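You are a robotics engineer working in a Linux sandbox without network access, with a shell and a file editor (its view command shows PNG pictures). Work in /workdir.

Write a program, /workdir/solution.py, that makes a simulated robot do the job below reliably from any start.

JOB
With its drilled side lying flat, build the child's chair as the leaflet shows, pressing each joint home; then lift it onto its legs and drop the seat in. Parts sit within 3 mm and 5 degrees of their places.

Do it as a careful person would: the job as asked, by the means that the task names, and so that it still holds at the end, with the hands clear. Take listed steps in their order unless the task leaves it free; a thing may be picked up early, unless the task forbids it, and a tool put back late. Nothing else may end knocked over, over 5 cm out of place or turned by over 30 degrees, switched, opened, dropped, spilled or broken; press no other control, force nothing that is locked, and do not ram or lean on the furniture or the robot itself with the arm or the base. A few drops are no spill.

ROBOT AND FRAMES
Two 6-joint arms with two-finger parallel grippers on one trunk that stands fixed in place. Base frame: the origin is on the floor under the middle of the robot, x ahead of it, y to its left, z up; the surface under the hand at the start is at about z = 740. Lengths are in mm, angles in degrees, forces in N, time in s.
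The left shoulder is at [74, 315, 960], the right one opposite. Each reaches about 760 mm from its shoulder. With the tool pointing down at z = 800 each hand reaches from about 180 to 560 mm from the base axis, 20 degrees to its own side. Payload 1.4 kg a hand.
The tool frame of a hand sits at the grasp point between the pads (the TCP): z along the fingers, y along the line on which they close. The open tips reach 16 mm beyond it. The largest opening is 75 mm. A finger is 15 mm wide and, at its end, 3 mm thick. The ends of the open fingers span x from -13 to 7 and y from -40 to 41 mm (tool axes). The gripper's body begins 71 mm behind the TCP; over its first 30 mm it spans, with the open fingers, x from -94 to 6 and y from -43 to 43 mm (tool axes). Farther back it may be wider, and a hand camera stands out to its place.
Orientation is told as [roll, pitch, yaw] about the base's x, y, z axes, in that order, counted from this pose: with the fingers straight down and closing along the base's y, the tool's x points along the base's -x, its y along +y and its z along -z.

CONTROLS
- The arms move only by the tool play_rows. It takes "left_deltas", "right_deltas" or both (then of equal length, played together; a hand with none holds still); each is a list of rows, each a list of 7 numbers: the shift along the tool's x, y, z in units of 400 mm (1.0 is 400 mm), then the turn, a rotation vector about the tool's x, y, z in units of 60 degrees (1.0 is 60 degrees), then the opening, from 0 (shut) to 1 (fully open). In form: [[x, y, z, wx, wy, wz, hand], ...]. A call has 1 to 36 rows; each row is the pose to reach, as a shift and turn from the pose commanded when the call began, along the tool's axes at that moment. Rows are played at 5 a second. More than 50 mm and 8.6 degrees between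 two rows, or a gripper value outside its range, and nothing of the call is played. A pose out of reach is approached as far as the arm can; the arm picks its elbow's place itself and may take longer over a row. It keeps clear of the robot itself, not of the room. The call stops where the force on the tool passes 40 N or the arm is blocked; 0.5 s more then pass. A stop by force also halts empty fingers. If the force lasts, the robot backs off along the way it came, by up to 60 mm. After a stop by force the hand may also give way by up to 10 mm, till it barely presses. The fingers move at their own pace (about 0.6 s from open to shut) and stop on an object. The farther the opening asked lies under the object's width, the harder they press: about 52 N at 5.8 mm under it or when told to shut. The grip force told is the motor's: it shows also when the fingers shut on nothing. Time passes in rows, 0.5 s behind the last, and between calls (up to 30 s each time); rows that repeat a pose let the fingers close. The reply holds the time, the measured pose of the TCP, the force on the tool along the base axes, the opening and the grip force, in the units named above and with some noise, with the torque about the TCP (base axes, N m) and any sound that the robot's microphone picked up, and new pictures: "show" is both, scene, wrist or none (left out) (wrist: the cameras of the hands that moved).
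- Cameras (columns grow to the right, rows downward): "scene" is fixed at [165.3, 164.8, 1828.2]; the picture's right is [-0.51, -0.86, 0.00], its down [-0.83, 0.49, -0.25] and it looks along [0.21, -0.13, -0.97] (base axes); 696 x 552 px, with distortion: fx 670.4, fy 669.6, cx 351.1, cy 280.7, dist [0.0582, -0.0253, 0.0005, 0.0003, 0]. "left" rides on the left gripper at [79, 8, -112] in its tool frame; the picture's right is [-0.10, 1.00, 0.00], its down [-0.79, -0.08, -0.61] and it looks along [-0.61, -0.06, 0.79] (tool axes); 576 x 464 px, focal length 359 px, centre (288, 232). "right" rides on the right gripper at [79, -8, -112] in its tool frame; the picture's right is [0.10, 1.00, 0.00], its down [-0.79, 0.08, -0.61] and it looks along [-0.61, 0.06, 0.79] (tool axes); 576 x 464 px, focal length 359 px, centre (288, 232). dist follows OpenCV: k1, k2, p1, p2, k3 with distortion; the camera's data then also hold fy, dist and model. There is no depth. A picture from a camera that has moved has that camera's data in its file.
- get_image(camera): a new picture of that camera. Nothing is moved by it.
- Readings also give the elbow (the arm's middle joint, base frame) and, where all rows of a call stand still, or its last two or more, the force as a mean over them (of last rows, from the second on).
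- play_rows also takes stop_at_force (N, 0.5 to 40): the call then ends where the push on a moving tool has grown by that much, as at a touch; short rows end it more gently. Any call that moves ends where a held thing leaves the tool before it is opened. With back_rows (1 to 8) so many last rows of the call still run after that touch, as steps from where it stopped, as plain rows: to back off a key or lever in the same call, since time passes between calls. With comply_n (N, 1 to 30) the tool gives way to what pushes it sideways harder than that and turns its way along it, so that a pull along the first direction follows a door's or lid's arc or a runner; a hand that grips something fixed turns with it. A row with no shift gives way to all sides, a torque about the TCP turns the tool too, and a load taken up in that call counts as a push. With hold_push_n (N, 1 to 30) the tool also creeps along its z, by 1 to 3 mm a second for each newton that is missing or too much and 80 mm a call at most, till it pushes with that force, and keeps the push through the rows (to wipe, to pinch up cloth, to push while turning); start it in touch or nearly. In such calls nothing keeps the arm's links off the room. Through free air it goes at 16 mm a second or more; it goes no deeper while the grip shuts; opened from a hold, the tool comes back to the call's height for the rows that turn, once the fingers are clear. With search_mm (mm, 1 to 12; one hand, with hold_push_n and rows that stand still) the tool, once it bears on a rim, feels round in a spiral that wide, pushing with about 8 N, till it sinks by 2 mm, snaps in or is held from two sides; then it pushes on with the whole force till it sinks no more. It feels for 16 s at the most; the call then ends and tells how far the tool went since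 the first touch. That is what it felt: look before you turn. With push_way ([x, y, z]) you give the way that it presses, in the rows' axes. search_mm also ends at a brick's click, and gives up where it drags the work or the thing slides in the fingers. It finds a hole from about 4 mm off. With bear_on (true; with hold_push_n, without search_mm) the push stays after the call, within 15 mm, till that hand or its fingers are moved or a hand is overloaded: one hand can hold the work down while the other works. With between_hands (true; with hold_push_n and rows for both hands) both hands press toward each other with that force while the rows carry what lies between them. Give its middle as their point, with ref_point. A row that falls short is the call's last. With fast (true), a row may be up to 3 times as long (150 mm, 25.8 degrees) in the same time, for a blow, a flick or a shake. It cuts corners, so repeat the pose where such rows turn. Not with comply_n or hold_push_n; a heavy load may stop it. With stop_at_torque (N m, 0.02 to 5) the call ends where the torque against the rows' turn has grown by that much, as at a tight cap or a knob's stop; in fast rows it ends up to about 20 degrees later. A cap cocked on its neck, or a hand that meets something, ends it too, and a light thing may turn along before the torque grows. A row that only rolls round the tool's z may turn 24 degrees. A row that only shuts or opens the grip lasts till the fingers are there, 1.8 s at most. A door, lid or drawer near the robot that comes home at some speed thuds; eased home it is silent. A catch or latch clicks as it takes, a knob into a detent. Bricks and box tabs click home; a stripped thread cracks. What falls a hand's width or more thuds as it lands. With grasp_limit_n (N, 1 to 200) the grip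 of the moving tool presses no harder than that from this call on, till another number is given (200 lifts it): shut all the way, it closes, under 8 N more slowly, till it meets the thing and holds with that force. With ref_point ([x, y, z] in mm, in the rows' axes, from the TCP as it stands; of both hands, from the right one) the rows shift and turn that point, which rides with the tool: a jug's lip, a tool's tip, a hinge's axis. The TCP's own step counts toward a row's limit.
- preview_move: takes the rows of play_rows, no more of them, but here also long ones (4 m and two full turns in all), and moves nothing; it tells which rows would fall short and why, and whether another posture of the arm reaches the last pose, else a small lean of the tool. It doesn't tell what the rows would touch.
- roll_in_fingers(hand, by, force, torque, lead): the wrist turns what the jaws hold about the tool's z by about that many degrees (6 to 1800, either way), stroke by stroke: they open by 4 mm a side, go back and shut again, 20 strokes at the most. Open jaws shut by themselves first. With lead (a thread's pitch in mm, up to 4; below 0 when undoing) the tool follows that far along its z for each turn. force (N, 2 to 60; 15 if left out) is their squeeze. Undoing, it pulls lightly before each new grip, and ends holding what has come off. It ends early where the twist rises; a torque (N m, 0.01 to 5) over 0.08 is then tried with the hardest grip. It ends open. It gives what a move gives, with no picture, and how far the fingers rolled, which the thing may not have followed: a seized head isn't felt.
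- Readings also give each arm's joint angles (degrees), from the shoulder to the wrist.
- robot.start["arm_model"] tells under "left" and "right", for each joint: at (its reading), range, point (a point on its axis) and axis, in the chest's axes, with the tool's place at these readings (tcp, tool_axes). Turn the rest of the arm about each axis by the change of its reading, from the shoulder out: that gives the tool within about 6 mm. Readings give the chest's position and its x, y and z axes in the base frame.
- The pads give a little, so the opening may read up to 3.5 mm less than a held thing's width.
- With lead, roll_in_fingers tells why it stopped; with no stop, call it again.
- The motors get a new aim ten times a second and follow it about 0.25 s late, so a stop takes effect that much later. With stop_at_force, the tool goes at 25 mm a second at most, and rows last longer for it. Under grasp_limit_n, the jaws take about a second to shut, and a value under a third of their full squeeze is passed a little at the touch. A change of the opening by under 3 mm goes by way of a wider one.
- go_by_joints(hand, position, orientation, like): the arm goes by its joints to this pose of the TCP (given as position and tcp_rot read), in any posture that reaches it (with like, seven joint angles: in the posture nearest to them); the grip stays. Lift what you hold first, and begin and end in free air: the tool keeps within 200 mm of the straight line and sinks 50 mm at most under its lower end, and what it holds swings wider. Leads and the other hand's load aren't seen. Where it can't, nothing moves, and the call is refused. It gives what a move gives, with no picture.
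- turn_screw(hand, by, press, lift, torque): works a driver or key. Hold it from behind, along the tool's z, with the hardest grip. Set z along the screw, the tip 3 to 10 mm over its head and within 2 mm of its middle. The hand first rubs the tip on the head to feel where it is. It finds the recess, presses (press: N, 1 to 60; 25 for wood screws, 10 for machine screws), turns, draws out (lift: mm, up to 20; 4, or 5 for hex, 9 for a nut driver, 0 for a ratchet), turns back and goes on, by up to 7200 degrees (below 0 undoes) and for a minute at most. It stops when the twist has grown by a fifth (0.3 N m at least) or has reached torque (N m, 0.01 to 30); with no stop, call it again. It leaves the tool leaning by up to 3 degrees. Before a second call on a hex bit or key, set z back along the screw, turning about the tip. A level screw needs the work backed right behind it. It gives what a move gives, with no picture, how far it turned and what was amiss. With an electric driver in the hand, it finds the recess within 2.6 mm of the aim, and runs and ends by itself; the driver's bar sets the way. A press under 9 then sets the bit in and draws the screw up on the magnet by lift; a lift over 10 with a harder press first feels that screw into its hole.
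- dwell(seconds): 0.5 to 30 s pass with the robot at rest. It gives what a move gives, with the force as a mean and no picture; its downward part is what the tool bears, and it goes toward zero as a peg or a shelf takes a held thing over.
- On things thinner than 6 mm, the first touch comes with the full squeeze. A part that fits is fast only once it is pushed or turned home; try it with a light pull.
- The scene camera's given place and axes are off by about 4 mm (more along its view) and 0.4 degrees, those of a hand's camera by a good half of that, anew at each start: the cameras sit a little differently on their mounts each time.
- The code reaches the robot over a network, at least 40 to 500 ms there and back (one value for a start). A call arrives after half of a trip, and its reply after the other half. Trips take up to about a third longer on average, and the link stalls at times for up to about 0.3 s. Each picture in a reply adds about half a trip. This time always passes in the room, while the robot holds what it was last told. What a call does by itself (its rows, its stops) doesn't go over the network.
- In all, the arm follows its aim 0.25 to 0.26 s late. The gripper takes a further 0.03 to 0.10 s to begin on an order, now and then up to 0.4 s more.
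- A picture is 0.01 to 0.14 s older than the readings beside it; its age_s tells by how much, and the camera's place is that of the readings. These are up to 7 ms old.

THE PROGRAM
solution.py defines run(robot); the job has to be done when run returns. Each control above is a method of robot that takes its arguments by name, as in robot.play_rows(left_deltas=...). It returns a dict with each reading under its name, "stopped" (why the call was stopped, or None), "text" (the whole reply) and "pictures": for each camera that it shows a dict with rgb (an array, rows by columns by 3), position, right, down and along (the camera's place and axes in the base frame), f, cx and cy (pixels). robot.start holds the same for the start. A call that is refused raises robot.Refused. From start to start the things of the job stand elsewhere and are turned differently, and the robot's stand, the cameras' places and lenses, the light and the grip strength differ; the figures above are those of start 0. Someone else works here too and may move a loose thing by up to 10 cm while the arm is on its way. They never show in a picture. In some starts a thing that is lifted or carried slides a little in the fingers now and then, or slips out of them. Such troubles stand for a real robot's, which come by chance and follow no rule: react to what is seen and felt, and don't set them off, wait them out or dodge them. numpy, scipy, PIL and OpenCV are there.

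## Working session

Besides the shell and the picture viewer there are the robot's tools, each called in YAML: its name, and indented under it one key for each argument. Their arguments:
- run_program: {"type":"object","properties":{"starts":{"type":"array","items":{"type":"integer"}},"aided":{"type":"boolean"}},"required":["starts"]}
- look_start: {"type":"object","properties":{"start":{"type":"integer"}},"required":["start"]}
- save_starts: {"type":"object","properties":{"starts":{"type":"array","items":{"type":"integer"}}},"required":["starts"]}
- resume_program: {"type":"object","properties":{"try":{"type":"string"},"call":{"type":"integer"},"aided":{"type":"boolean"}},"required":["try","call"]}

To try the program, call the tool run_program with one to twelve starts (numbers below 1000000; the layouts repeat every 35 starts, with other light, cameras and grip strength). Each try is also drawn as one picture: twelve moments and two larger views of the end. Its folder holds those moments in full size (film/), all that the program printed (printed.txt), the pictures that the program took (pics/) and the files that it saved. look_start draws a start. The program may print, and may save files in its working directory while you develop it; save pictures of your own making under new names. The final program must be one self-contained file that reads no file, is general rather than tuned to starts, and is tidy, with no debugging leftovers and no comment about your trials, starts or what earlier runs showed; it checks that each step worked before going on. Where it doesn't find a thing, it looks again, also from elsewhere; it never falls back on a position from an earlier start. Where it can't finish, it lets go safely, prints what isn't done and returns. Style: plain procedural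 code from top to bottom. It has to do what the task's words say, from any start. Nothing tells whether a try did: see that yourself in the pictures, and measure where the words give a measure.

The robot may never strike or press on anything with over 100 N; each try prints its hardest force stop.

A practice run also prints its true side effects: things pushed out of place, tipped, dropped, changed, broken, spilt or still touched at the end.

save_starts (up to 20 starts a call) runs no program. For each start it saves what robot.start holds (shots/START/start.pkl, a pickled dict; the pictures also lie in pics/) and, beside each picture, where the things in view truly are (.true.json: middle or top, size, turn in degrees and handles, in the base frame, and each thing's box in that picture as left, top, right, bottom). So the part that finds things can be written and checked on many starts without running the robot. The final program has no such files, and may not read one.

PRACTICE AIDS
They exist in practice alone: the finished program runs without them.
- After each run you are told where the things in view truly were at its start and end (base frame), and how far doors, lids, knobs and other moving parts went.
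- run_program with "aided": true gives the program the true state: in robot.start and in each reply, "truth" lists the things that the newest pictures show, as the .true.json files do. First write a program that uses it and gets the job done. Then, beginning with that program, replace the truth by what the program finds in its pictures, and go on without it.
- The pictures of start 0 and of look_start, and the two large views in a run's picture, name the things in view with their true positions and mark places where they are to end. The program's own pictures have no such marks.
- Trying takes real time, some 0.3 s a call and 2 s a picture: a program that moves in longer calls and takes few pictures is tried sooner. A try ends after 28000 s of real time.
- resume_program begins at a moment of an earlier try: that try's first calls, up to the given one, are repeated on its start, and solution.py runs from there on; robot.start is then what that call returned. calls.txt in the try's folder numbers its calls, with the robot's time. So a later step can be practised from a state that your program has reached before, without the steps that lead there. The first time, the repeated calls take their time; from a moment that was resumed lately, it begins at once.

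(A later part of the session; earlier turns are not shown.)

```bash
cd /workdir && cat src/f_look.py src/i_run.py
```

```text
# ---------------------------------------------------------------- looking around

JOB = {"setbacks": 0}
SURVEY = (((15, -8, 98, 78, 0, 0), (-30, -20, 112, 80, 0, 0)), ((-20, -15, 105, 80, 0, 0), (-3, -20, 112, 80, 0, 0)),
          ((-50, 0, 90, 75, 0, 0), (-20, 12, 80, 80, 0, 70)), ((-35, 12, 80, 80, 0, 70), (-25, 12, 80, 80, 0, -70)),
          ((-15, 12, 80, 80, 0, -70), (20, -15, 105, 80, 0, 0)), ((60, -25, 85, 70, 0, 0), (45, 5, 85, 75, 0, 0)),
          ((100, -25, 85, 70, 0, 0), (-100, -25, 85, 70, 0, 0)), ((0, -40, 100, 80, 0, 0), (0, -40, 100, 80, 0, 0)))


def picture(robot, camera):
    return make_view(camera, robot.get_image(camera=camera)["pictures"][camera])


def view_in(reply, camera):
    return make_view(camera, reply["pictures"][camera])


def viewpoint(hand, points, distance, way):
    """Joint readings from which a hand's camera sees the points unhindered, looking about along way."""
    target, around, load = np.mean(points, axis=0), obstacles(hand), cargo(hand)
    shapes = [(where(n), THINGS[n]["solids"]) for n in bodies()] + present_arm(PARTNER[hand])
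    for count, stretch, margin in ((700, 1.45, 55), (1500, 1.6, 42), (3000, 1.7, 30)):
        options = []
        for _ in range(count):
            yaw, lean, roll = RANDOM.uniform((-70, -25, -110), (70, 80, 110)) * DEG
            T, far = tool_pose((0, 0, 0), bearing(hand, target) + yaw, lean, roll), distance * RANDOM.uniform(0.95, stretch) ** 2
            sight = T[:3, :3] @ rot(0, RANDOM.uniform(-1, 1) * (55 - margin) * DEG) @ (-0.34, 0, 0.94)
            T[:3, 3] = target - far * sight - T[:3, :3] @ THINGS[hand + " camera"]["T"][:3, 3]
            q = inverse(hand, T)
            if leeway(q) > 6 * DEG:
                cost = np.linalg.norm(sight - way) + np.log(far) + 0.08 * np.abs(q - ARMS[hand]["q"]).sum()
                options.append((cost, T, target - far * sight))
        for _, T, eye in sorted(options, key=lambda option: option[0]):
            q = joints_for(hand, T)
            if clearance(hand, q, around, margin, load) >= margin and (cast(shapes, eye, points - eye)[0] > 0.93).mean() > 0.6:
                return q
    return None


def downward(yaw, dip):
    return np.array([np.cos(yaw) * np.cos(dip), np.sin(yaw) * np.cos(dip), -np.sin(dip)])


def look_at(robot, hand, points, distance, swerve=0.0, dip=55 * DEG):
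    """Takes a hand's camera to where it sees the points. Gives the view, or None."""
    points = np.atleast_2d(points)
    q = viewpoint(hand, points, distance, downward(bearing(hand, points[0]) + swerve, dip))
    return None if q is None else view_in(travel(robot, hand, q, "wrist"), hand)


def discover(views, name, solids, rests, turn, allowed):
    """Enters a thing where the views show it, unless it is known already."""
    if name not in bodies():
        put(name, np.eye(4), np.zeros(6), solids=solids)
        T = best_fit(views, name, rests, turn, allowed)
        if T is None:
            THINGS[name]["lost"] = True
        else:
            put(name, T, lying(6, 1.5))
    return name in bodies()


def convex(mask):
    image = np.zeros(mask.shape, np.uint8)
    cv2.fillConvexPoly(image, cv2.convexHull(cv2.findNonZero(mask.astype(np.uint8))), 1)
    return image > 0


def calibrate(replies):
    """Learns from the wrist pictures of earlier replies, beginning with those that show the most."""
    shots = []
    for reply, hand in itertools.product(replies, SIDE):
        take_readings(reply)
        view = view_in(reply, hand)
        if THINGS[hand + " camera"].get("sighted", 0) < 3:
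            THINGS[hand + " camera"]["sighted"] = THINGS[hand + " camera"].get("sighted", 0) + sight_fingers(view)
        shots.append((outline(view, parts_known())["weight"].sum(), reply, view))
    for _, reply, view in sorted(shots, key=lambda shot: -shot[0]):
        take_readings(reply)
        track(view)
    take_readings(replies[-1])
    return [view for _, _, view in shots]


def plug_marks(views, name):
    """How pale a frame is at its holes: plugs show on the side that has none."""
    pale = []
    for view in views:
        seen, pixels = in_picture(view, apply(inv(view["T"]) @ where(name), np.c_[HOLES, np.full(6, 9)][None]))
        pale.extend(sample(view["kinds"], pixels)[seen & (sample(view["hidden"].astype(np.uint8), pixels) == 0), PALE])
    return np.mean(pale)


def enter_dowels(views):
    """The tray is nearly square: its dowels tell which way it lies."""
    def wood(T):
        masks = [silhouette(view, [(T @ shift(x, y, 25), DOWEL) for x, y in SOCKETS]) & ~view["hidden"] for view in views]
        return sum((view["kinds"][..., 3] * mask).sum() for view, mask in zip(views, masks)) / sum(m.sum() for m in masks)

    note('tray', [wood(where("tray") @ S) for S in turns(4)[:2]])  #DEV
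    put("tray", max((where("tray") @ S for S in turns(4)[:2]), key=wood), lying(3, 1))
    for k, (x, y) in enumerate(SOCKETS):
        put(f"dowel {k}", shift(x, y, 25), spread(0.3, 0.5), "tray", DOWEL)


def enter_room(mat):
    """Notes the table's near edge and fences off the wall behind it and all beyond the parts that is not bare mat."""
    parts = grown(footprint([(where(n), THINGS[n]["solids"]) for n in parts_known()]), 22)
    free = ~grown(~grown(mat | parts, 8), 8)
    JOB["table"], JOB["edge"] = convex(mat), GRID[np.argmax(mat.sum(1) > 40), 0, 0]
    first = np.searchsorted(GRID[:, 0, 0], JOB["edge"] + 150)
    ends = GRID[first + np.argmin(np.vstack([free[first:-1], np.zeros(free.shape[1], bool)]), axis=0), 0, 0]
    strips = [(ends[k:k + 10].min(), GRID[0, k, 1]) for k in range(0, len(ends), 10) if ends[k:k + 10].min() > JOB["edge"] + 160]
    runs = [np.array(list(run)).T for _, run in itertools.groupby(strips, lambda strip: (strip[0] // 30, strip[1] // 140))]
    wall = GRID[mat.sum(1) > 40, 0, 0][-1] - 10
    fence = [box((wall, wall + 300), 1200, (TABLE, 2000))]
    fence += [box((x.min(), wall), (y[0], y[-1] + 20), (TABLE, 1000)) for x, y in runs if x.min() < wall - 10]
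    used, foreign = GRID[0, parts.any(0), 1], GRID[0, ~free[first - 40:first + 80].all(0), 1]
    fence += [box((JOB["edge"], wall), y, (TABLE, TABLE + 70))
              for y in ((-900, max(foreign[foreign < used[0]], default=-760)), (min(foreign[foreign > used[-1]], default=660), 900))]
    put("room", np.eye(4), np.zeros(6), solids=fence)
    note('edge', JOB['edge'], [tuple(s['corners'][0, :2].astype(int).tolist()) for s in fence], fence[-2]['corners'][-1, 1])  #DEV


def digest(start, replies):
    """Finds all parts, and the errors of the arms, from the pictures of the survey."""
    views = [merged_scene([start] + replies)]
    for _ in range(2):
        table = convex(mat_map(views))
        for name, solids, height in (("seat", SEAT, 69), ("lower", FRAME, 9), ("upper", FRAME, 9)):
            discover(views, name, solids, [S @ shift(0, 0, TABLE + height) for S in turns(8)], np.pi / 4, table)
        if not parts_known():
            raise Mishap("no part of the chair is in sight")
        track(views[0])
        del views[1:]
        views += calibrate(replies)
        if len(parts_known()) == 3:
            break
    table = convex(mat_map(views))
    discover([v for v in views if v["camera"] != "right"], "tray", TRAY, [shift(0, 0, TABLE)], np.pi / 2, table)
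    for k in (4, 5, 0, 1, 2, 3):
        rest = pose(rot(1, np.pi / 2), (0, 0, TABLE + RAIL_WIDTHS[k] / 2))
        discover([v for v in views if v["camera"] != "left"], f"rail {k}", RAILS[RAIL_WIDTHS[k]], [rest], np.pi, table)
    return views


def survey(robot):
    """Looks at the table from several sides, and from further ones if something is missing."""
    begin_belief(robot.start)
    for offset in (0, 12, -12):
        replies = []
        for joints in SURVEY:
            rows = {hand: list(rows_along(hand, [ARMS[hand]["aim"], (q + offset * np.eye(6)[0]) * DEG], 44))
                    for hand, q in zip(SIDE, joints)}
            replies.append(play(robot, {hand: aims + aims[-1:] * SETTLING_ROWS for hand, aims in rows.items()}, "both"))
        _pk.dump((robot.start, replies), open('survey.pkl', 'wb'))  #DEV
        views = digest(robot.start, replies)
        missing = [name for name, thing in THINGS.items() if thing["lost"]]
        if not missing:
            break
    else:
        raise Mishap("not found: " + ", ".join(missing))
    conclude(views)


def conclude(views):
    note('plugs', plug_marks(views, "lower"), plug_marks(views, "upper"))  #DEV
    if plug_marks(views, "lower") > plug_marks(views, "upper"):
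        THINGS["lower"], THINGS["upper"] = THINGS["upper"], THINGS["lower"]
    for k in range(6):
        relabel(f"rail {k}", pose(rot(0, np.pi * (where(f"rail {k}")[0, 2] > 0))))
    enter_dowels([view for view in views if view["camera"] == "left"])
    enter_room(mat_map(views))
    put("seat stand", where("seat"), np.zeros(6), solids=SEAT_STAND)


def sees(view, name):
    """Whether a view shows a thing, a part fixed to it or the holder of a dowel about where it is expected."""
    shares = track(view)
    if is_dowel(name) and shares.get(THINGS[name]["parent"], 0) >= 0.5:
        return True
    return shares.get(name, max((share for part, share in shares.items() if rides_on(part, name)), default=0)) >= 0.5


def look_from_above(robot, point, distance, swerve=0.0):
    """A view of a point from the nearer hand that can have one."""
    for hand in sorted(SIDE, key=lambda hand: np.linalg.norm(point - shoulder(hand))):
        park(robot, PARTNER[hand])
        view = look_at(robot, hand, point + 20 * UP, distance, swerve, 65 * DEG)
        if view:
            return view
    return picture(robot, "scene")


def ways_to_lie(name):
    """The poses in which a thing may rest, how far it may be turned from these, and its symmetries."""
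    solids = THINGS[name]["solids"]
    if solids is DOWEL or name.startswith("rail"):
        rests = [pose(rot(1, np.pi / 2)) @ S for S in turns(4)[:2]] if name.startswith("rail") else [pose(rot(1, np.pi / 2)), np.eye(4)]
        return ([shift(0, 0, TABLE - apply(T, solids[0]["corners"])[:, 2].min()) @ T for T in rests], np.pi,
                [np.eye(4), pose(rot(0, np.pi))])
    if solids is TRAY:
        return [shift(0, 0, TABLE)], np.pi / 2, turns(4)
    return [S @ shift(0, 0, TABLE + (69 if solids is SEAT else 9)) for S in turns(8)], np.pi / 4, turns(1)


def find_again(robot, name, scene):
    """Looks for a loose thing, first about where it was, then all over the table and on top of other things."""
    last, (rests, turn, symmetries) = where(name), ways_to_lie(name)
    views, allowed = [scene], grown(JOB["table"], 20)
    for radius, swerve in ((160, 0), (300, 0.8), (1500, -0.8)):
        views.append(look_from_above(robot, last[:3, 3], 300, swerve))
        track(views[-1])
        tilt = (radius > 160 or JOB["setbacks"] > 2) and not is_dowel(name) and name not in ("lower", "tray")
        T = best_fit(views, name, rests, turn, allowed & (np.linalg.norm(GRID - last[:2, 3], axis=2) < radius), tilt)
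        if T is not None:
            put(name, min((T @ S for S in symmetries), key=lambda T: apart(T, last)[1]), spread(4, 3) if tilt else lying(4, 2))
            found = sees(look_from_above(robot, T[:3, 3], 230, -swerve), name)
            note('found again', name, found, last[:3, 3], where(name)[:3, 3], truth(name))  #DEV
            if found:
                return
            allowed &= np.linalg.norm(GRID - T[:2, 3], axis=2) > 15
            THINGS[name]["lost"] = True


def find_chair(robot, scene):
    """Looks for the built chair. One that has fallen from a height, or is not found as it was, may lie on any side."""
    views, rests = [scene], ways_to_fall(where("lower"))
    fallen = apart(rests[0], where("lower"))[0] > 100
    for swerve, count in ((0, 0), (0.8, 1), (-0.8, None)):
        fits = [best_slide(views, rests[0], 160)] + [best_slide(views, rest, 300) for rest in rests[:None if fallen else count]]
        put("lower", max(fits, key=lambda fit: fit[0])[1], lying(5, 2))
        views.append(look_from_above(robot, apply(where("lower"), (0, 0, 119)), 300, swerve))
        THINGS["lower"]["lost"] = not sees(views[-1], "lower")
        note('found again', THINGS["lower"]["lost"], [int(fit[0]) for fit in fits], truth("lower"))  #DEV
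        if not THINGS["lower"]["lost"]:
            return
    raise Mishap("the chair is not found")


def review(robot):
    """Looks over the table with the arms out of the way, and finds what is no longer where it was."""
    for hand in SIDE:
        park(robot, hand)
    loose = [name for name in parts_known() if THINGS[name]["parent"] is None]
    for name in loose:
        loosen(name, lying(3, 1))
    scene = picture(robot, "scene")
    shares = track(scene)
    for name in loose:
        THINGS[name]["lost"] = THINGS[name]["suspect"] or shares.get(name, 1) < 0.5
    for name in sorted((name for name in THINGS if THINGS[name]["lost"]), key=lambda name: -THINGS[name]["solids"][0]["radius"]):
        if name == THINGS["upper"]["parent"]:
            find_chair(robot, scene)
        else:
            find_again(robot, name, scene)


# ---------------------------------------------------------------- the whole job

TRIES = 6


def reachable(hand, poses):
    """The first of these poses to which a hand can take what it holds."""
    around = obstacles(hand, parked=True)
    for T in poses:
        tools = [holding_at(hand, None, shift(0, 0, z) @ T) for z in (0, 45)]
        if drawn_back(hand, tools[0]) is not None and all(
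                strain(hand, P) < 1 and crowding(hand, P, around, ARMS[hand]["gap"] + SPARE) < np.inf for P in tools):
            return T
    raise Mishap(f"the {hand} hand finds no place for what it holds")


def put_back(robot, hand):
    """Returns what a hand holds to where it came from, or lays it near there."""
    name, (base, S) = ARMS[hand]["holds"], ARMS[hand]["source"]
    if apart(where(name), where(base) @ S)[0] < 15:
        release(robot, hand, base)
        return
    glide(robot, hand, shift(0, 0, 35) @ where(hand), pace=8)
    park(robot, PARTNER[hand])
    if base is None:
        moves = RANDOM.normal(size=(600, 3)) * np.linspace((10, 10, 0.1), (200, 200, 2), 600)
        if name == "seat":
            spots = (S @ pose(rot(2, yaw)) @ tipped_about((48, 0, -9), dip) for dip in (0, 10, 20) for yaw in moves[:, 2])
        else:
            spots = free_spots(name, (shift(x, y, 0) @ pose(rot(2, yaw) @ S[:3, :3], S[:3, 3]) for x, y, yaw in moves), 15)
        set_down(robot, hand, reachable(hand, itertools.chain([S], spots)))
        return
    if is_dowel(name):
        S = inv(where(base)) @ reachable(hand, (where(base) @ S @ turn for turn in turns(24)))
    mate(robot, hand, base, S, [(0, 0, -20)], 26 if base.startswith("rail") else 16)
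    release(robot, hand, base)


def empty_hand(robot, hand):
    """Puts back what a hand still holds, or notes that it is gone, and gets the fingers clear."""
    arm = ARMS[hand]
    if has_lost(hand):
        attach(arm["holds"], None)
        THINGS[arm["holds"]]["lost"] = True
        arm.update(holds=None, burden=NO_BURDEN)
    if arm["holds"]:
        put_back(robot, hand)
    arm["bias"] = np.zeros(6)
    if clearance(hand, arm["q"], obstacles(hand), 18) < 18:
        if arm["opening"] == 0:
            set_jaws(robot, hand, arm["gap"] + 12)
        draw_back(robot, hand)


def persist(robot, step, *arguments):
    """Does a step; where it goes amiss, takes stock and tries again. Tells whether it got done."""
    note('STEP', step.__name__, arguments)  #DEV
    for JOB["setbacks"] in range(TRIES):
        try:
            if JOB["setbacks"]:
                for hand in SIDE:
                    empty_hand(robot, hand)
            if JOB["setbacks"] or any(thing["suspect"] for thing in THINGS.values()):
                note('REVIEW', [n for n in THINGS if THINGS[n]["suspect"]])  #DEV
                review(robot)
            step(robot, *arguments)
            checkpoint(step.__name__)  #DEV
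            return True
        except (Mishap, robot.Refused) as trouble:
            print(f"Setback: {trouble}.")
            note('SETBACK', step.__name__, arguments, trouble); checkpoint('setback')  #DEV
    return False


def stand_back(robot):
    """Puts down what the hands still hold and takes them out of the way."""
    for move, hand in itertools.product((empty_hand, empty_hand, park), SIDE):
        try:
            move(robot, hand)
        except (Mishap, robot.Refused) as trouble:
            print(f"While standing back: {trouble}.")


def run(robot):
    stages = [("lay out the drilled side", lay_out_side, [()]),
              ("put six dowels in it", fit_dowel, [(k, False) for k in (5, 4, 1, 3, 0, 2)]),
              ("press on the seat rails", fit_rail, [(0,), (1,)]),
              ("press on the stretchers", fit_rail, [(2,), (3,)]),
              ("press on the back rails", fit_rail, [(5,), (4,)]),
              ("put six dowels in the rails", fit_dowel, [(k, True) for k in (5, 4, 1, 3, 0, 2)]),
              ("put on the second side", fit_upper, [()]),
              ("press its joints home", press_joints, [()]),
              ("lift the chair onto its legs", stand_up, [()]),
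              ("drop the seat in", drop_seat_in, [()])]
    try:
        survey(robot)
    except (Mishap, robot.Refused) as trouble:
        print(f"Not done: the whole job ({trouble}).")
        return
    try:
        while stages and all(persist(robot, stages[0][1], *arguments) for arguments in stages[0][2]):
            stages.pop(0)
    finally:
        stand_back(robot)
    undone = [words for words, _, _ in stages] + ["press home a joint that was heard to come apart"] * HEARD["pop"]
    print("Not done: " + "; ".join(undone) + "." if undone else "The chair stands, with its seat in.")
```

```bash
cd /workdir && cat src/g_handle.py
```

```text
# ---------------------------------------------------------------- choosing a grasp

WOOD = 5.4e-6
SPARE, LEAST_SPARE = 17, 9
NO_PLAN = {"cost": np.inf}
ALONG_PADS = np.array([1, 0, 1, 0, 1, 0])
SLIDE = spread((2.5, 0.3, 2.5), (0.5, 1.5, 0.5))


def cheapest_first(options):
    return sorted((option for option in options if option[0] < np.inf), key=lambda option: option[0])


def strain(hand, T, centre=None, weight=0):
    """A cost that grows as a pose, with a weight at a centre in the tool's frame, nears the end of the arm's reach."""
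    q = inverse(hand, inv(THINGS[hand + " base"]["T"]) @ T) - BELIEF["mean"][ARMS[hand]["at"]][:6]
    free = leeway(q)
    if weight > 2 and free > 0:
        if overload(hand, q, centre, weight) > 1 or wrench(hand, q, centre, weight) > 200:
            return np.inf
        free = min(free, leeway(q - sag(hand, q, centre, weight)) + 2 * DEG)
    return np.inf if free < 3 * DEG else max(0, 1 - free / (25 * DEG)) ** 2


def crowding(hand, T, around, opening):
    """A cost that grows as the arm comes near the obstacles."""
    room = clearance(hand, joints_for(hand, T), around, 22, opening=opening)
    return np.inf if room < 8 else 2 * (1 - room / 22) ** 2


def exits(T):
    """Directions along the pads in which open fingers may leave a grasp: back along the tool, or more upward."""
    upward = UP - T[2, 1] * T[:3, 1]
    ways = np.array([up * upward - (1 - up) * T[:3, 2] for up in (0, 0.3, 0.6, 0.9)])
    return ways / np.linalg.norm(ways, axis=1)[:, None]


def drawn_back(hand, T):
    """A pose within reach to which the hand can leave a grasp, or None."""
    return next((P for P in (shift(*way * 50) @ T for way in exits(T)) if strain(hand, P) < 1), None)


def way_out(hand, T, around, opening):
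    options = []
    for k, way in enumerate(exits(T)):
        poses = [shift(*way * s) @ T for s in np.linspace(0, 50, 5)[1:]]
        costs = [min(strain(hand, P) + 4 * crowding(hand, P, around, opening), 20) for P in poses]
        options.append((0.1 * k + np.mean(costs), way))
    return cheapest_first(options)[0][1]


def clear_of_arm(hand, name, T, tool):
    links = arm_shapes(hand, inverse(hand, tool), 0)[1:4]
    return gap_between(placed(links), placed([(T @ S, solids) for S, solids in cargo(name)]), 20) >= 20


def choose(hands, name, grasps, stations, rises):
    """The best way to hold a thing at each of several stations and to raise it there. A grasp is a cost,
    a tool pose in the thing's frame and a width; a station lists costs and poses that would do for the thing."""
    options, load, (centre, weight) = [], placed(cargo(name)), heft(name)
    for hand, (cost, G, width) in itertools.product(hands, grasps):
        ranked, cost = [], cost + 0.5 * JOB["setbacks"] * RANDOM.random()
        for station, rise in zip(stations, np.broadcast_to(rises, len(stations))):
            reached = []
            for c, T in cheapest_first((c + strain(hand, T @ G), T) for c, T in station):
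                tools = [T @ G, shift(0, 0, rise) @ T @ G, drawn_back(hand, T @ G)]
                c += strain(hand, tools[1], apply(inv(G), centre), weight)
                reached.append((np.inf if tools[2] is None else c, T, tools))
            ranked.append(cheapest_first(reached))
            if not ranked[-1]:
                break
        else:
            if gap_between(placed([(G, LINKS[6])]), load, 8) >= 8 and gap_between(placed(fingers(G, width + SPARE)), load, 5) >= 5:
                options += [(cost + risk + sum(poses[0][0] for poses in ranked), ranked,
                             {"name": name, "hand": hand, "G": G, "width": width, "spare": spare, "poses": []})
                            for risk, spare in ((0, SPARE), (1.5, LEAST_SPARE))]
    best, around = NO_PLAN, {hand: obstacles(hand, name, parked=True) for hand in hands}
    for bound, ranked, plan in cheapest_first(options):
        for poses in ranked:
            bound -= poses[0][0]
            least, chosen = best["cost"] - bound, None
            for cost, T, tools in poses:
                for P, share in zip(tools, (1, 0.5, 0.5)):
                    if cost < least:
                        cost += share * crowding(plan["hand"], P, around[plan["hand"]], plan["width"] + plan["spare"])
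                if cost < least and clear_of_arm(plan["hand"], name, T, tools[0]):
                    least, chosen = cost, T
            if chosen is None:
                break
            bound += least
            plan["poses"].append(chosen)
        else:
            best = dict(plan, cost=bound)
    return best


def headroom(hand, T, burden):
    """How far to raise a load from the table: 40 mm, unless the wrist comes to its end before."""
    return next((z for z in range(40, 20, -4) if strain(hand, shift(0, 0, z) @ T, *burden) < np.inf), 20)


def has_way(plan):
    """Whether the arm has a free way from a plan's second station to the first with the thing, and on to its rest without."""
    name, hand, G = plan["name"], plan["hand"], plan["G"]
    (centre, weight), end = heft(name), plan["poses"][0]
    burden = apply(inv(G), centre), weight
    start, goal = (joints_for(hand, shift(0, 0, headroom(hand, T @ G, burden)) @ T @ G) for T in plan["poses"][:2])
    note('way?', 'plan', hand, float(plan['cost']), G[:3, 2], G[:3, 3], start / DEG, goal / DEG)  #DEV
    if not find_way(hand, start, goal, obstacles(hand, name, parked=True), [(inv(G) @ S, solids) for S, solids in cargo(name)],
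                    burden, plan["width"]):
        return False
    around = obstacles(hand, name, parked=True, more=[(end @ S, solids) for S, solids in cargo(name)])
    opening = plan["width"] + plan["spare"]
    start = joints_for(hand, shift(*way_out(hand, end @ G, around, opening) * 50) @ end @ G)
    return bool(find_way(hand, np.clip(start, LOW, HIGH), REST[hand], around, [], NO_BURDEN, opening))


def heft(carrier):
    """The centre of mass and the weight of the wood that rides on a hand or a part."""
    pieces = [(apply(T, s["middle"]), np.ptp(s["corners"], axis=0).prod() * WOOD) for T, solids in cargo(carrier) for s in solids]
    if not pieces:
        raise Mishap(f"{carrier} is not found")
    centres, weights = zip(*pieces)
    return np.average(centres, axis=0, weights=weights), sum(weights)


def on_table(points, margin):
    ring = np.array([S[:2, 0] * margin for S in turns(8)])
    cells = np.clip((points[:, None, :2] + ring - GRID[0, 0]) / 2, 0, np.array(GRID.shape[:2]) - 1).astype(int)
    return JOB["table"][tuple(cells.T)].all()


def free_spots(name, spots, gap):
    """Those of the poses at which a thing rests safely on the table, this far from all else and with nothing over it."""
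    around, load, centre = obstacles("right", name, parked=True), cargo(name), heft(name)[0]
    for T in spots:
        if on_table(apply(T, [centre]), 50) and all(
                gap_between(placed([(shift(0, 0, z) @ T @ S, s) for S, s in load]), around, gap) >= gap for z in (0, 45)):
            yield T


# ---------------------------------------------------------------- handling


def support_of(name):
    """The thing on the table that carries this one."""
    while THINGS[name]["parent"] in THINGS:
        name = THINGS[name]["parent"]
    return name


def missed(name):
    THINGS[support_of(name)]["suspect"] = True
    return Mishap(f"{name} is not where it was")


def grasp(robot, plan):
    """Takes hold of a thing as planned. Gives the hand."""
    if plan is NO_PLAN:
        raise Mishap("no arm gets at the part")
    name, hand, G, width = (plan[key] for key in ("name", "hand", "G", "width"))
    note('plan', name, hand, float(plan["cost"]), plan["spare"], G[:3, 2], G[:3, 3], *[(joints_for(hand, T @ G) / DEG).round() for T in plan["poses"]])  #DEV
    arm = ARMS[hand]
    park(robot, PARTNER[hand])
    arm.update(opening=min(width + plan["spare"], 75), spare=plan["spare"])
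    way = way_out(hand, where(name) @ G, obstacles(hand, parked=True), arm["opening"])
    reply = travel(robot, hand, joints_for(hand, shift(*way * 50) @ where(name) @ G), "wrist")
    loosen(support_of(name), lying(3, 1))
    if not sees(view_in(reply, hand), name):
        raise missed(name)
    if not sees(view_in(ease(robot, hand, shift(*way * min(3 * width, 38)) @ where(name) @ G, "wrist", 0.8), hand), name):
        raise missed(name)
    note('doubt', doubt(name, hand, apply(where(name), G[:3, 3])))  #DEV
    if doubt(name, hand, apply(where(name), G[:3, 3])).max() > 2:
        track(picture(robot, "scene"))
        note('doubt2', doubt(name, hand, apply(where(name), G[:3, 3])))  #DEV
        if doubt(name, hand, apply(where(name), G[:3, 3])).max() > 2 and not JOB["setbacks"]:
            THINGS[support_of(name)]["suspect"] = True
            raise Mishap(f"too little of {name} is in sight")
    for _ in range(3):
        ease(robot, hand, where(name) @ G, learn=0.4)
        if not 1.2 + width / 20 < apart(where(hand), where(name) @ G)[0] < 7:
            break
    if apart(where(hand), where(name) @ G)[0] > 5:
        raise missed(name)
    set_jaws(robot, hand, 0)
    note('grasped', name, arm['gap'], truth(name))  #DEV
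    if not width - 4.5 < arm["gap"] < width + 3:
        if is_dowel(name) and arm["gap"] < 3 and JOB["setbacks"]:
            attach(name, None)
        raise missed(name)
    arm.update({"holds": name, "width": arm["gap"], "empty bias": arm["bias"], "source": (THINGS[name]["parent"], THINGS[name]["T"])})
    attach(name, hand)
    loosen(name, spread((0.4, 1.2, 0.4), 1.5), where(hand))
    return hand


def is_heavy(hand):
    return ARMS[hand]["burden"][1] > 1.5


def settle(hand, G):
    """The pads bring a light thing to their middle and turn it flat against themselves."""
    name = ARMS[hand]["holds"]
    put(name, twist(untwist(THINGS[name]["T"] @ G) * ALONG_PADS) @ inv(G), np.zeros(6), hand)
    loosen(name, spread((1.5, 0.1, 1.5), (0.2, 1.5, 0.2)), where(hand))


def check_hold(hand, view):
    """Feels whether the hand still holds its thing, and sees how that sits in the fingers.
    Whether a dowel has slid shows only from the side."""
    name = ARMS[hand]["holds"]
    feel_hold(hand)
    shares = track(view)
    if shares.get(name, 1) < 0.6 and (not is_dowel(name) or view["camera"] == PARTNER[hand]):
        cov, was, fits = BELIEF["cov"].copy(), THINGS[name]["T"], []
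        loosen(name, spread((6, 0.5, 6), (2, 7, 2)) * (1 if is_heavy(hand) else ALONG_PADS), where(hand))
        for turn in (0, 12, -12, 24, -24, 36, -36) if view["camera"] == PARTNER[hand] else (0,):
            THINGS[name]["T"] = pose(rot(1, turn * DEG)) @ was
            fits.append((best_match(view, [name])[2].get(name, 0) - 0.25 * bool(turn), THINGS[name]["T"]))
            if fits[-1][0] > 0.7:
                break
        share, THINGS[name]["T"] = max(fits, key=lambda fit: fit[0])
        if share > shares[name] + 0.2:
            note('SLID', name, [round(fit[0], 2) for fit in fits])  #DEV
            return track(view)
        note('NOT SLID', name)  #DEV
        BELIEF["cov"], THINGS[name]["T"] = cov, was
    return shares


def lift(robot, hand, height):
    """Raises what a hand holds, drawing it out first if something overhangs it."""
    name = ARMS[hand]["holds"]
    ARMS[hand]["burden"], gripped = heft(hand), inv(THINGS[name]["T"])[:3, 3]
    if ARMS[hand]["source"][0] is None and not rides_on("upper", "lower"):
        draws = [shift(way * s, 0, 2) for s in range(0, 80, 8) for way in (-1, 1)]
        clear = next(free_spots(name, [D @ where(name) for D in draws], 5), where(name))
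        if apart(clear, where(name))[0] > 5:
            ease(robot, hand, clear @ inv(THINGS[name]["T"]))
    check_hold(hand, view_in(glide(robot, hand, shift(0, 0, height) @ where(hand), "wrist", 8), hand))
    note('lifted', truth(name), where(hand)[:3, 3], ARMS[hand]['force'], ARMS[hand]['burden'], apply(THINGS[name]["T"], gripped))  #DEV
    if ARMS[hand]["burden"][1] > 6 and apply(THINGS[name]["T"], gripped)[2] > 6:
        raise Mishap("the chair has slid toward the fingertips")


def release(robot, hand, onto, spare=None, way=None):
    """Lets go of a thing that now rests on another, or on the table, and draws back."""
    arm = ARMS[hand]
    name, heavy = arm["holds"], is_heavy(hand)
    attach(name, onto)
    arm.update(holds=None, burden=NO_BURDEN, bias=arm["empty bias"])
    if heavy:
        ease(robot, hand, where(hand))
    set_jaws(robot, hand, arm["width"] + (spare or arm["spare"] + 1))
    loosen(name, spread(1, 1))
    return draw_back(robot, hand, way)


def draw_back(robot, hand, way=None):
    if way is None:
        way = way_out(hand, where(hand), obstacles(hand, parked=True), ARMS[hand]["opening"])
    return glide(robot, hand, shift(*way * 50) @ where(hand), "wrist", 9)


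def holding_at(hand, base, S):
    """The tool's pose at which what it holds has the pose S in the frame of base."""
    return where(base) @ S @ inv(THINGS[ARMS[hand]["holds"]]["T"])


def offsets(name, base, S, points):
    """How far points of a thing are from where the pose S in the frame of base has them."""
    return apply(inv(where(base)) @ where(name), points) - apply(S, points)


def watch(robot, hand, points, swerve=0.0):
    """A view of points of what a hand holds, from the other hand if that can have one."""
    points = apply(where(ARMS[hand]["holds"]), points)
    return look_at(robot, PARTNER[hand], points, 190 + np.ptp(points, axis=0).max() / 2, swerve, 35 * DEG) or picture(robot, "scene")


def bring_near(robot, hand, base, S, watched=None):
    """Carries what a hand holds to the pose S in the frame of base. Gives the camera that watches these points of it.
    A dowel is watched only if it looks amiss."""
    name, watcher = ARMS[hand]["holds"], None
    reply = travel(robot, hand, joints_for(hand, holding_at(hand, base, S)), "wrist")
    loosen(name, SLIDE * (0.3 if is_dowel(name) else 1), where(hand))
    loosen(support_of(base), lying(3, 1))
    shares = check_hold(hand, view_in(reply, hand))
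    if is_dowel(name) and shares.get(name, 1) < 0.45:
        note('AMISS', shares[name])  #DEV
        loosen(name, SLIDE, where(hand))
        watched = [(0, 0, -20)]
    if watched is not None:
        view = watch(robot, hand, watched)
        watcher = view["camera"]
        shares.update(check_hold(hand, view))
    if shares.get(base, 1) < 0.4:
        raise missed(base)
    return watcher


def line_up(robot, hand, base, S, tips, watcher, axes=(0, 1)):
    """Moves what a hand holds till its points tips are seen where the pose S has them, along these axes of base.
    Tells whether they are near enough."""
    name = ARMS[hand]["holds"]
    for k in range(5):
        if leeway(joints_for(hand, holding_at(hand, base, S))) < -3 * DEG:
            raise Mishap(f"the {hand} arm cannot bring {name} to its place")
        reply = ease(robot, hand, holding_at(hand, base, S), "wrist", 0.7)
        feel_hold(hand)
        track(view_in(reply, hand))
        if watcher:
            check_hold(hand, picture(robot, watcher))
        note('look', offsets(name, base, S, tips).ravel(), doubt(name, base, apply(where(name), tips[0])), truth(name), truth(base))  #DEV
        off = np.linalg.norm(offsets(name, base, S, tips)[:, axes], axis=1).max()
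        if off < 0.9 + 0.15 * k:
            break
    return off < 3.5 and doubt(name, base, apply(where(name), tips[0]))[:2].max() < 4


def mate(robot, hand, base, S, tips, depth, watched=None):
    """Lowers what a hand holds to the pose S in the frame of base. Its points tips engage this far above that."""
    def sink(height):
        ease(robot, hand, holding_at(hand, base, shift(0, 0, height) @ S), pace=5)
        note('entered', offsets(name, base, S, tips).ravel(), truth(name))  #DEV
        return offsets(name, base, S, tips)[:, 2].mean()

    def astray():
        """Whether it has gone down beside its place."""
        if watcher and np.linalg.norm(offsets(name, base, S, tips)[:, :2].mean(0)) > 3.5:
            loosen(support_of(base), lying(3, 1))
            check_hold(hand, picture(robot, watcher))
            note('ASTRAY?', offsets(name, base, S, tips).ravel())  #DEV
        return np.linalg.norm(offsets(name, base, S, tips)[:, :2].mean(0)) > 8

    name = ARMS[hand]["holds"]
    watcher = bring_near(robot, hand, base, shift(0, 0, depth + 22) @ S, watched)
    for attempt in range(4):
        if attempt:
            note('AGAIN', name)  #DEV
            glide(robot, hand, holding_at(hand, base, shift(0, 0, depth + 10) @ S))
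            loosen(name, SLIDE, where(hand))
            loosen(support_of(base), lying(3, 1))
            view = watch(robot, hand, tips if watched is None else watched, (0, 0.6, -0.6)[attempt - 1])
            watcher = view["camera"]
            check_hold(hand, view)
        if not line_up(robot, hand, base, shift(0, 0, depth + 5) @ S, tips, watcher):
            continue
        left = sink(depth - 10)
        if left > depth - 3:
            note('STIR')  #DEV
            touching = holding_at(hand, base, shift(0, 0, min(left, depth + 3) - 1.5) @ S)
            stir(robot, hand, touching, apply(where(name), tips).mean(0), 4.5 + attempt)
            left = sink(depth - 10)
        for height in (-2, -5):
            if 2 < left < depth - 1.5:
                left = sink(max(height, left - 18))
        if left < depth - 9 and not astray():
            return
    raise Mishap(f"{name} does not go home")


def snap_home(robot, hand, point, forces):
    """Presses harder and harder till a joint is heard to snap."""
    for force in forces:
        if not HEARD["snap"]:
            press(robot, hand, point, force)
    return HEARD["snap"]


def set_down(robot, hand, T):
    """Lays what a hand holds on the table at the pose T."""
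    name = ARMS[hand]["holds"]
    height = headroom(hand, holding_at(hand, None, T), ARMS[hand]["burden"])
    reply = travel(robot, hand, joints_for(hand, holding_at(hand, None, shift(0, 0, height) @ T)), "wrist")
    loosen(name, spread((2.5, 0.3, 2.5), 2), where(hand))
    check_hold(hand, view_in(reply, hand))
    note('hover', untwist(inv(T) @ where(name)) / spread(1, 1), truth(name))  #DEV
    ease(robot, hand, holding_at(hand, None, shift(0, 0, 20) @ T), learn=0.7)
    ease(robot, hand, holding_at(hand, None, T))
    note('down', untwist(inv(T) @ where(name)) / spread(1, 1), truth(name))  #DEV
    if np.dot(apart(where(name), T), (1, 150)) > 35:
        raise Mishap(f"{name} does not come down on the table")
    reply = release(robot, hand, None)
    put(name, T, lying(4, 2))
    if not sees(view_in(reply, hand), name):
        raise missed(name)


def carry(robot, plan):
    """Takes a thing from its plan's second station to the first, on the table."""
    hand = grasp(robot, plan)
    lift(robot, hand, headroom(hand, where(hand), heft(hand)))
    set_down(robot, hand, plan["poses"][0])


def lay_handier(robot, name, spots, plan_laying, plan_from, gain=0.8):
    """Lays a thing at the one of these spots from which it is best taken further, if that is enough of a gain."""
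    layings = (plan_laying(name, spot) for spot in spots)
    layings = list(itertools.islice((plan for plan in layings if plan is not NO_PLAN), 70))
    least = min((plan["cost"] for plan in layings), default=0)
    then = plan_from([(0.5 * (plan["cost"] - least), plan["poses"][0]) for plan in layings])
    if then["cost"] < plan_from([(0, where(name))])["cost"] - gain:
        laying = min(layings, key=lambda plan: apart(plan["poses"][0], then["poses"][1])[0])
        if name.startswith("rail") or has_way(laying):
            carry(robot, laying)
```

```bash
cd /workdir && sed -n 1,330p src/h_build.py
```

```text
# ---------------------------------------------------------------- the drilled side


def frame_grasps():
    """Grasps from above, across the pale rail or a leg of a side frame, about where it balances."""
    spots = [(abs(y + 23) / 30, (-28, y, 1), np.pi / 2, 36) for y in (-38, -23, -8)] + [(0.5, (-64, y, 1), 0, 28) for y in (-96, 96)]
    return [(cost + abs(lean) / 150, tool_pose(point, yaw + flip, lean * DEG) @ shift(0, 0, -10), width)
            for cost, point, yaw, width in spots for flip in (0, np.pi) for lean in range(-50, 51, 10)]


def awkwardness(T):
    """Nothing if the arms reach all joints of a side frame at this pose."""
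    far = np.linalg.norm((apply(T, (*HOLES[5], 0)) - shoulder("right"))[:2])
    near = max(380, JOB["edge"] + 140)
    return max(0, far - 555) / 30 + max(0, near - T[0, 3]) / 12 + max(0, T[0, 3] - 430) / 20 + max(0, abs(heading(T)) / DEG - 8) / 6


def lay_out_side(robot):
    """Brings the drilled side, feet first, to where the arms reach all its holes."""
    while awkwardness(where("lower")) > 0.5:
        now = where("lower")
        spots = [pose(rot(2, yaw * DEG), (x, now[1, 3] + y, TABLE + 9))
                 for x in range(380, 441, 12) for y in range(-48, 49, 8) for yaw in (0, 3, -3, 7, -7, 12, -12, 18, -18, 25, -25)]
        spots = list(free_spots("lower", [T for T in spots if awkwardness(T) < awkwardness(now) - 0.4], 9))
        station = [(awkwardness(T) + abs(heading(T)) + cost, T)
                   for cost, some in ((0, free_spots("lower", spots, 20)), (0.4, spots)) for T in some]
        plan = choose(SIDE, "lower", frame_grasps(), [station, [(0, now)]], 40)
        if plan is NO_PLAN:
            return
        carry(robot, plan)


# ---------------------------------------------------------------- dowels


def rail_place(k):
    return shift(*HOLES[k], 119)


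def socket(k, top):
    """The part that has a hole, a dowel's pose in it, and its depth."""
    return (f"rail {k}", shift(0, 0, 104), 26) if top else ("lower", shift(*HOLES[k], 15), 14)


def dowel_in(hole):
    base, S, _ = hole
    return next((name for name in bodies() if is_dowel(name) and THINGS[name]["parent"] == base
                 and apart(THINGS[name]["T"], S)[0] < 20), None)


def dowel_grasps(source):
    """Grasps near the top of a dowel, and the poses that it may be taken to have. Of a lying one, x points down."""
    if source[2, 2] > 0.7:
        return ([(abs(lean - 25) / 60, tool_pose((0, 0, 18), 0, lean * DEG) @ shift(0, 0, -8), 8) for lean in range(-5, 66, 10)],
                [source @ S for S in turns(24)])
    tools = [tool_pose((0, 0, 0), 0, lean * DEG) for lean in range(45, 96, 10)]
    level = pose(rot(2, np.arctan2(source[1, 2], source[0, 2])) @ rot(1, np.pi / 2), source[:3, 3])
    return [(0, shift(*(2.5, 0, 12) - apply(G, (7, 0, 16))) @ G, 8) for G in tools], [level, level @ pose(rot(0, np.pi))]


def plan_dowel(name, source, hole):
    grasps, sources = dowel_grasps(source)
    plans = []
    for hand in SIDE:
        stations = [[(0.3 * abs(wrapped(heading(T) - bearing(hand, T[:3, 3]))) * T[2, 2], T) for T in poses]
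                    for poses in (sources, [where(hole[0]) @ hole[1] @ S for S in turns(24)])]
        plans.append(choose([hand], name, grasps, stations, 48))
    return min(plans, key=lambda plan: plan["cost"])


def check_standing(robot, name, nearer, view):
    """Makes sure that a dowel or a rail shows where it was stood, in this view or from elsewhere."""
    shares = [track(view).get(name, -1)]
    for hand, swerve, dip in ((nearer, 0.5, 45), (PARTNER[nearer], 0, 30), (nearer, -0.6, 30)):
        if max(shares) < 0.45:
            park(robot, PARTNER[hand])
            other = look_at(robot, hand, apply(where(name), (0, 0, 14 if is_dowel(name) else 110)), 170, swerve, dip * DEG)
            shares.append(track(other).get(name, -1) if other else -1)
    note('placed', shares, truth(name), truth('lower'))  #DEV
    if 0 <= max(shares) < 0.45:
        attach(name, None)
        raise missed(name)


def move_dowel(robot, name, hole):
    base, _, depth = hole
    plan = plan_dowel(name, where(name), hole)
    if plan is NO_PLAN:
        raise Mishap(f"no arm can take {name} to its hole")
    relabel(name, inv(where(name)) @ plan["poses"][0])
    S = inv(where(base)) @ plan["poses"][1]
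    hand = grasp(robot, plan)
    lift(robot, hand, 45)
    mate(robot, hand, base, S, [(0, 0, -20)], depth)
    press(robot, hand, where(name)[:3, 3], 8)
    reply = release(robot, hand, base)
    put(name, S, spread(0.3, 0.5), base)
    loosen("lower", lying(2.5, 0.8))
    check_standing(robot, name, hand, view_in(reply, hand))


def fit_dowel(robot, k, top):
    """Puts a dowel in a hole; one that no arm can take there goes by way of another hole."""
    hole = socket(k, top)
    if dowel_in(hole):
        return
    spare = [name for name in bodies() if is_dowel(name) and THINGS[name]["parent"] in ("tray", None)]
    if not spare:
        raise Mishap("a dowel is missing")
    name = min(spare, key=lambda name: (THINGS[name]["parent"] == "tray", where(name)[0, 3] + where(name)[1, 3] / 10))
    direct = plan_dowel(name, where(name), hole)["cost"]
    if direct > 1.8:
        stops = [socket(j, top) for j in range(6) if j != k and not dowel_in(socket(j, top))]
        relays = cheapest_first((max(plan_dowel(name, where(name), stop)["cost"],
                                     plan_dowel(name, where(stop[0]) @ stop[1], hole)["cost"]), stop) for stop in stops)
        if relays and relays[0][0] < direct - 0.6:
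            move_dowel(robot, name, relays[0][1])
    move_dowel(robot, name, hole)


# ---------------------------------------------------------------- rails


def rail_grasps(name, heights, leans):
    """Grasps across a lying rail. The leans are those of the tool once the rail stands."""
    half = THINGS[name]["solids"][0]["corners"].max(0)
    flat = int(abs(where(name)[2, 1]) > 0.7)
    return [(abs(z) / 400, turns(4)[flat] @ tool_pose((min(0, half[flat] - 20), 0, z), 0, lean * DEG, roll), 2 * half[1 - flat])
            for z in heights for lean in leans for roll in (0, np.pi)]


def either_way(T, cost=0.0):
    return [(cost, T @ S) for S in turns(2)]


def plan_squaring(k, T, share=1.0):
    """Takes a rail that stands at the pose T by its top and turns it by this share of the way into line."""
    grasps = [(abs(lean) / 100 + 0.1 * (n % 2), tool_pose((0, 0, 102), n * np.pi / 2, lean * DEG), (18, RAIL_WIDTHS[k])[n % 2])
              for n in range(4) for lean in range(-60, 71, 10)]
    place = where("lower") @ rail_place(k)
    yaw = heading(inv(place) @ T)
    ends = [(0.2 * abs(turn), place @ pose(rot(2, yaw + share * turn))) for turn in wrapped(np.array([0, np.pi]) - yaw)]
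    return choose(SIDE, f"rail {k}", grasps, [[(0, T)], ends], 0)


def plan_standing(k, sources):
    """A rail may be stood out of line, if it could be turned back even from a little farther."""
    grasps = rail_grasps(f"rail {k}", (-60, -30, 0, 30, 60, 90), range(35, 116, 10))
    place = where("lower") @ rail_place(k)
    stands = either_way(place)
    for yaw in np.r_[-75:0:15, 15:91:15] * DEG:
        stands += either_way(place @ pose(rot(2, yaw)), 0.7 + plan_squaring(k, place @ pose(rot(2, 1.06 * yaw)))["cost"])
    sources = [option for cost, T in sources for option in either_way(T, cost)]
    return choose(SIDE, f"rail {k}", grasps, [cheapest_first(stands), sources], 50)


def plan_rail_laying(name, spot):
    grasps = [(cost, S @ G, width) for cost, G, width in rail_grasps(name, (-90, -50, 0, 50, 90), range(60, 121, 15)) for S in turns(2)
              if (where(name) @ S)[2, :3] @ G[:3, 2] < 0]
    return choose(SIDE, name, grasps, [[(0, spot)], [(0, where(name))]], 40)


def slip_on_dowel(robot, hand, S):
    mate(robot, hand, "lower", shift(0, 0, 7) @ S, [(0, 0, -110)], 19, [(0, 0, z) for z in (-130, -114)])


def leave_rail(robot, hand, k):
    """Lets go of a rail on its dowel. Till it has snapped home it may lean and turn."""
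    name, reply = f"rail {k}", release(robot, hand, "lower")
    put(name, rail_place(k) @ pose(rot(2, heading(THINGS[name]["T"]))), spread((0.5, 0.5, 0.4), (0.15, 0.15, 3)), "lower")
    THINGS[name]["fast"] = HEARD["snap"]
    if not HEARD["snap"]:
        loosen(name, spread(0.7, 3.5), where(name) @ shift(0, 0, -110))
    loosen("lower", lying(2.5, 0.8))
    seen = sees(view_in(reply, hand), name)
    note('left', HEARD, untwist(inv(rail_place(k)) @ THINGS[name]["T"]) / spread(1, 1), truth(name), truth('lower'))  #DEV
    if not seen:
        raise missed(name)


def askew(name):
    return abs(wrapped(heading(inv(where("lower")) @ where(name)), np.pi))


def shift_rail(robot, k, gap, gain):
    name = f"rail {k}"
    now = where(name)
    spots = (pose(rot(2, yaw) @ now[:3, :3], (x, y, now[2, 3]))
             for x, y, yaw in RANDOM.uniform((250, -600, -np.pi), (650, 400, np.pi), (6000, 3)))
    lay_handier(robot, name, free_spots(name, spots, gap), plan_rail_laying, lambda sources: plan_standing(k, sources), gain)


def stand_rail(robot, k):
    """Stands a rail on its dowel. If it is in line it is pressed home, else let go of before it can snap."""
    name = f"rail {k}"
    plan = plan_standing(k, [(0, where(name))])
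    if plan["cost"] > 3.3:
        shift_rail(robot, k, 18, 0.8)
        plan = plan_standing(k, [(0, where(name))])
    if plan is NO_PLAN:
        beside = cheapest_first((apart(where(f"rail {j}"), where(name))[0], j) for j in range(6)
                                if j != k and not rides_on(f"rail {j}", "lower"))
        if beside and JOB["setbacks"]:
            shift_rail(robot, beside[0][1], 35, -np.inf)
        raise Mishap(f"no arm can take {name} to its dowel")
    relabel(name, inv(where(name)) @ plan["poses"][1])
    S = inv(where("lower")) @ plan["poses"][0]
    hand = grasp(robot, plan)
    settle(hand, plan["G"])
    lift(robot, hand, 50)
    HEARD["snap"] = False
    slip_on_dowel(robot, hand, S)
    if askew(name) < 2 * DEG:
        ease(robot, hand, holding_at(hand, "lower", S), pace=5)
        snap_home(robot, hand, where(name)[:3, 3], (8, 13))
    leave_rail(robot, hand, k)


def square_rail(robot, k):
    """Takes a standing rail by its top, turns it in line with the leg and presses it home.
    One that has given trouble is first lifted off and put on its dowel anew."""
    name = f"rail {k}"
    if JOB["setbacks"]:
        loosen(name, spread(0, 3), where(name) @ shift(0, 0, -110))
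        check_standing(robot, name, "right", picture(robot, "scene"))
    plan, back = plan_squaring(k, where(name)), inv(where("lower"))
    if plan is NO_PLAN:
        plan = plan_squaring(k, where(name), 0.3)
    loosen(name, spread(0, (1.5, 1.5, 1)), where(name) @ shift(0, 0, -110))
    HEARD["snap"] = False
    hand = grasp(robot, plan)
    S = back @ plan["poses"][1]
    ARMS[hand]["burden"] = heft(hand)
    glide(robot, hand, shift(0, 0, 5) @ where(hand))
    if THINGS[name]["presses"]:
        loosen(name, spread(0.5, 2.5), where(hand))
        glide(robot, hand, shift(0, 0, 35) @ where(hand))
        slip_on_dowel(robot, hand, S)
    for _ in range(3):
        if not HEARD["snap"]:
            reply = ease(robot, hand, holding_at(hand, "lower", shift(0, 0, 6) @ S), "wrist", pace=10)
            loosen("lower", lying(1.5, 0.5))
            check_hold(hand, view_in(reply, hand))
            note('twisted', untwist(inv(where("lower") @ S) @ where(name)) / spread(1, 1), truth(name), truth('lower'))  #DEV
            if askew(name) < 1.5 * DEG:
                ease(robot, hand, holding_at(hand, "lower", S), pace=5)
                snap_home(robot, hand, where(name)[:3, 3], (12, 20))
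                break
    THINGS[name]["presses"] += 1
    leave_rail(robot, hand, k)


def in_place(name, S):
    distance, angle = apart(where(name), where("lower") @ S)
    return distance < 1.8 and angle < 2.5 * DEG


def fit_rail(robot, k):
    """A rail counts as home if it was heard to snap, or if it stands true after being pressed twice."""
    def home():
        return rail["fast"] or rail["presses"] > 1 and any(in_place(f"rail {k}", S) for _, S in either_way(rail_place(k)))

    rail = THINGS[f"rail {k}"]
    if rail["parent"] != "lower":
        rail.update(fast=False, presses=0)
        stand_rail(robot, k)
    if not home():
        square_rail(robot, k)
    if not home():
        raise Mishap(f"rail {k} does not snap home")


# ---------------------------------------------------------------- the second side

UPPER_PLACE = shift(0, 0, 238)


def plan_upper(sources):
    return choose(SIDE, "upper", frame_grasps(), [[(0, where("lower") @ UPPER_PLACE)], sources], 36)


def plan_frame_laying(name, spot):
    return choose(SIDE, name, frame_grasps(), [[(0, spot)], [(0, where(name))]], 40)


def fit_upper(robot):
    now = where("upper")
    if THINGS["upper"]["parent"] == "lower":
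        return
    if plan_upper([(0, now)])["cost"] > 3:
        spots = (shift(x, y, 0) @ now @ pose(rot(2, yaw)) for x, y, yaw in RANDOM.normal(size=(4000, 3)) * (80, 80, 0.5))
        lay_handier(robot, "upper", free_spots("upper", spots, 15), plan_frame_laying, plan_upper)
    hand = grasp(robot, plan_upper([(0, where("upper"))]))
    lift(robot, hand, 50)
    checkpoint('upper held')  #DEV
    HEARD["snap"] = False
    mate(robot, hand, "lower", shift(0, 0, 1) @ UPPER_PLACE, np.c_[HOLES, np.full(6, -9)][[2, 3, 5]], 13, np.c_[HOLES, np.full(6, -25)])
    checkpoint('upper on')  #DEV
    snap_home(robot, hand, where(hand)[:3, 3], (12, 20))
    reply = release(robot, hand, "lower")
    put("upper", UPPER_PLACE, spread((0.5, 0.5, 3), (1, 1, 0.2)), "lower")
    loosen("lower", lying(2.5, 0.8))
    track(view_in(reply, hand))
    note('upper', HEARD, untwist(inv(UPPER_PLACE) @ THINGS["upper"]["T"]) / spread(1, 1), truth("upper"), truth('lower'))  #DEV


def press_joint(robot, k):
    """Presses the second side down on a rail with shut fingertips."""
    def tips(yaw, lean, height):
        return tool_pose(apply(where("upper"), (*HOLES[k], 9 + height)), yaw, lean) @ shift(-7, 0, -16)

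    options = []
    for hand in SIDE:
        around, ahead = obstacles(hand, parked=True), bearing(hand, tips(0, 0, 0)[:3, 3])
        for swerve, lean in itertools.product(np.arange(-30, 31, 15) * DEG, np.arange(5, 66, 10) * DEG):
            T = tips(ahead + swerve, lean, 30)
            options.append((abs(swerve) + abs(lean - 0.25) + strain(hand, T) + crowding(hand, T, around, 0), hand, ahead + swerve, lean))
    if not cheapest_first(options):
        raise Mishap(f"no arm reaches joint {k}")
    _, hand, yaw, lean = cheapest_first(options)[0]
    note('plan', 'joint', hand, float(_), lean / DEG)  #DEV
    park(robot, PARTNER[hand])
    ARMS[hand]["opening"] = 0
    reply = travel(robot, hand, joints_for(hand, tips(yaw, lean, 30)), "wrist")
    loosen("lower", lying(2, 0.6))
    track(view_in(reply, hand))
    ease(robot, hand, tips(yaw, lean, 0))
    press(robot, hand, apply(where("upper"), (*HOLES[k], 9)), min(24, 12 / np.sin(lean)))
    glide(robot, hand, tips(yaw, lean, 35))
    note('joint', k, HEARD, truth("upper"))  #DEV
```

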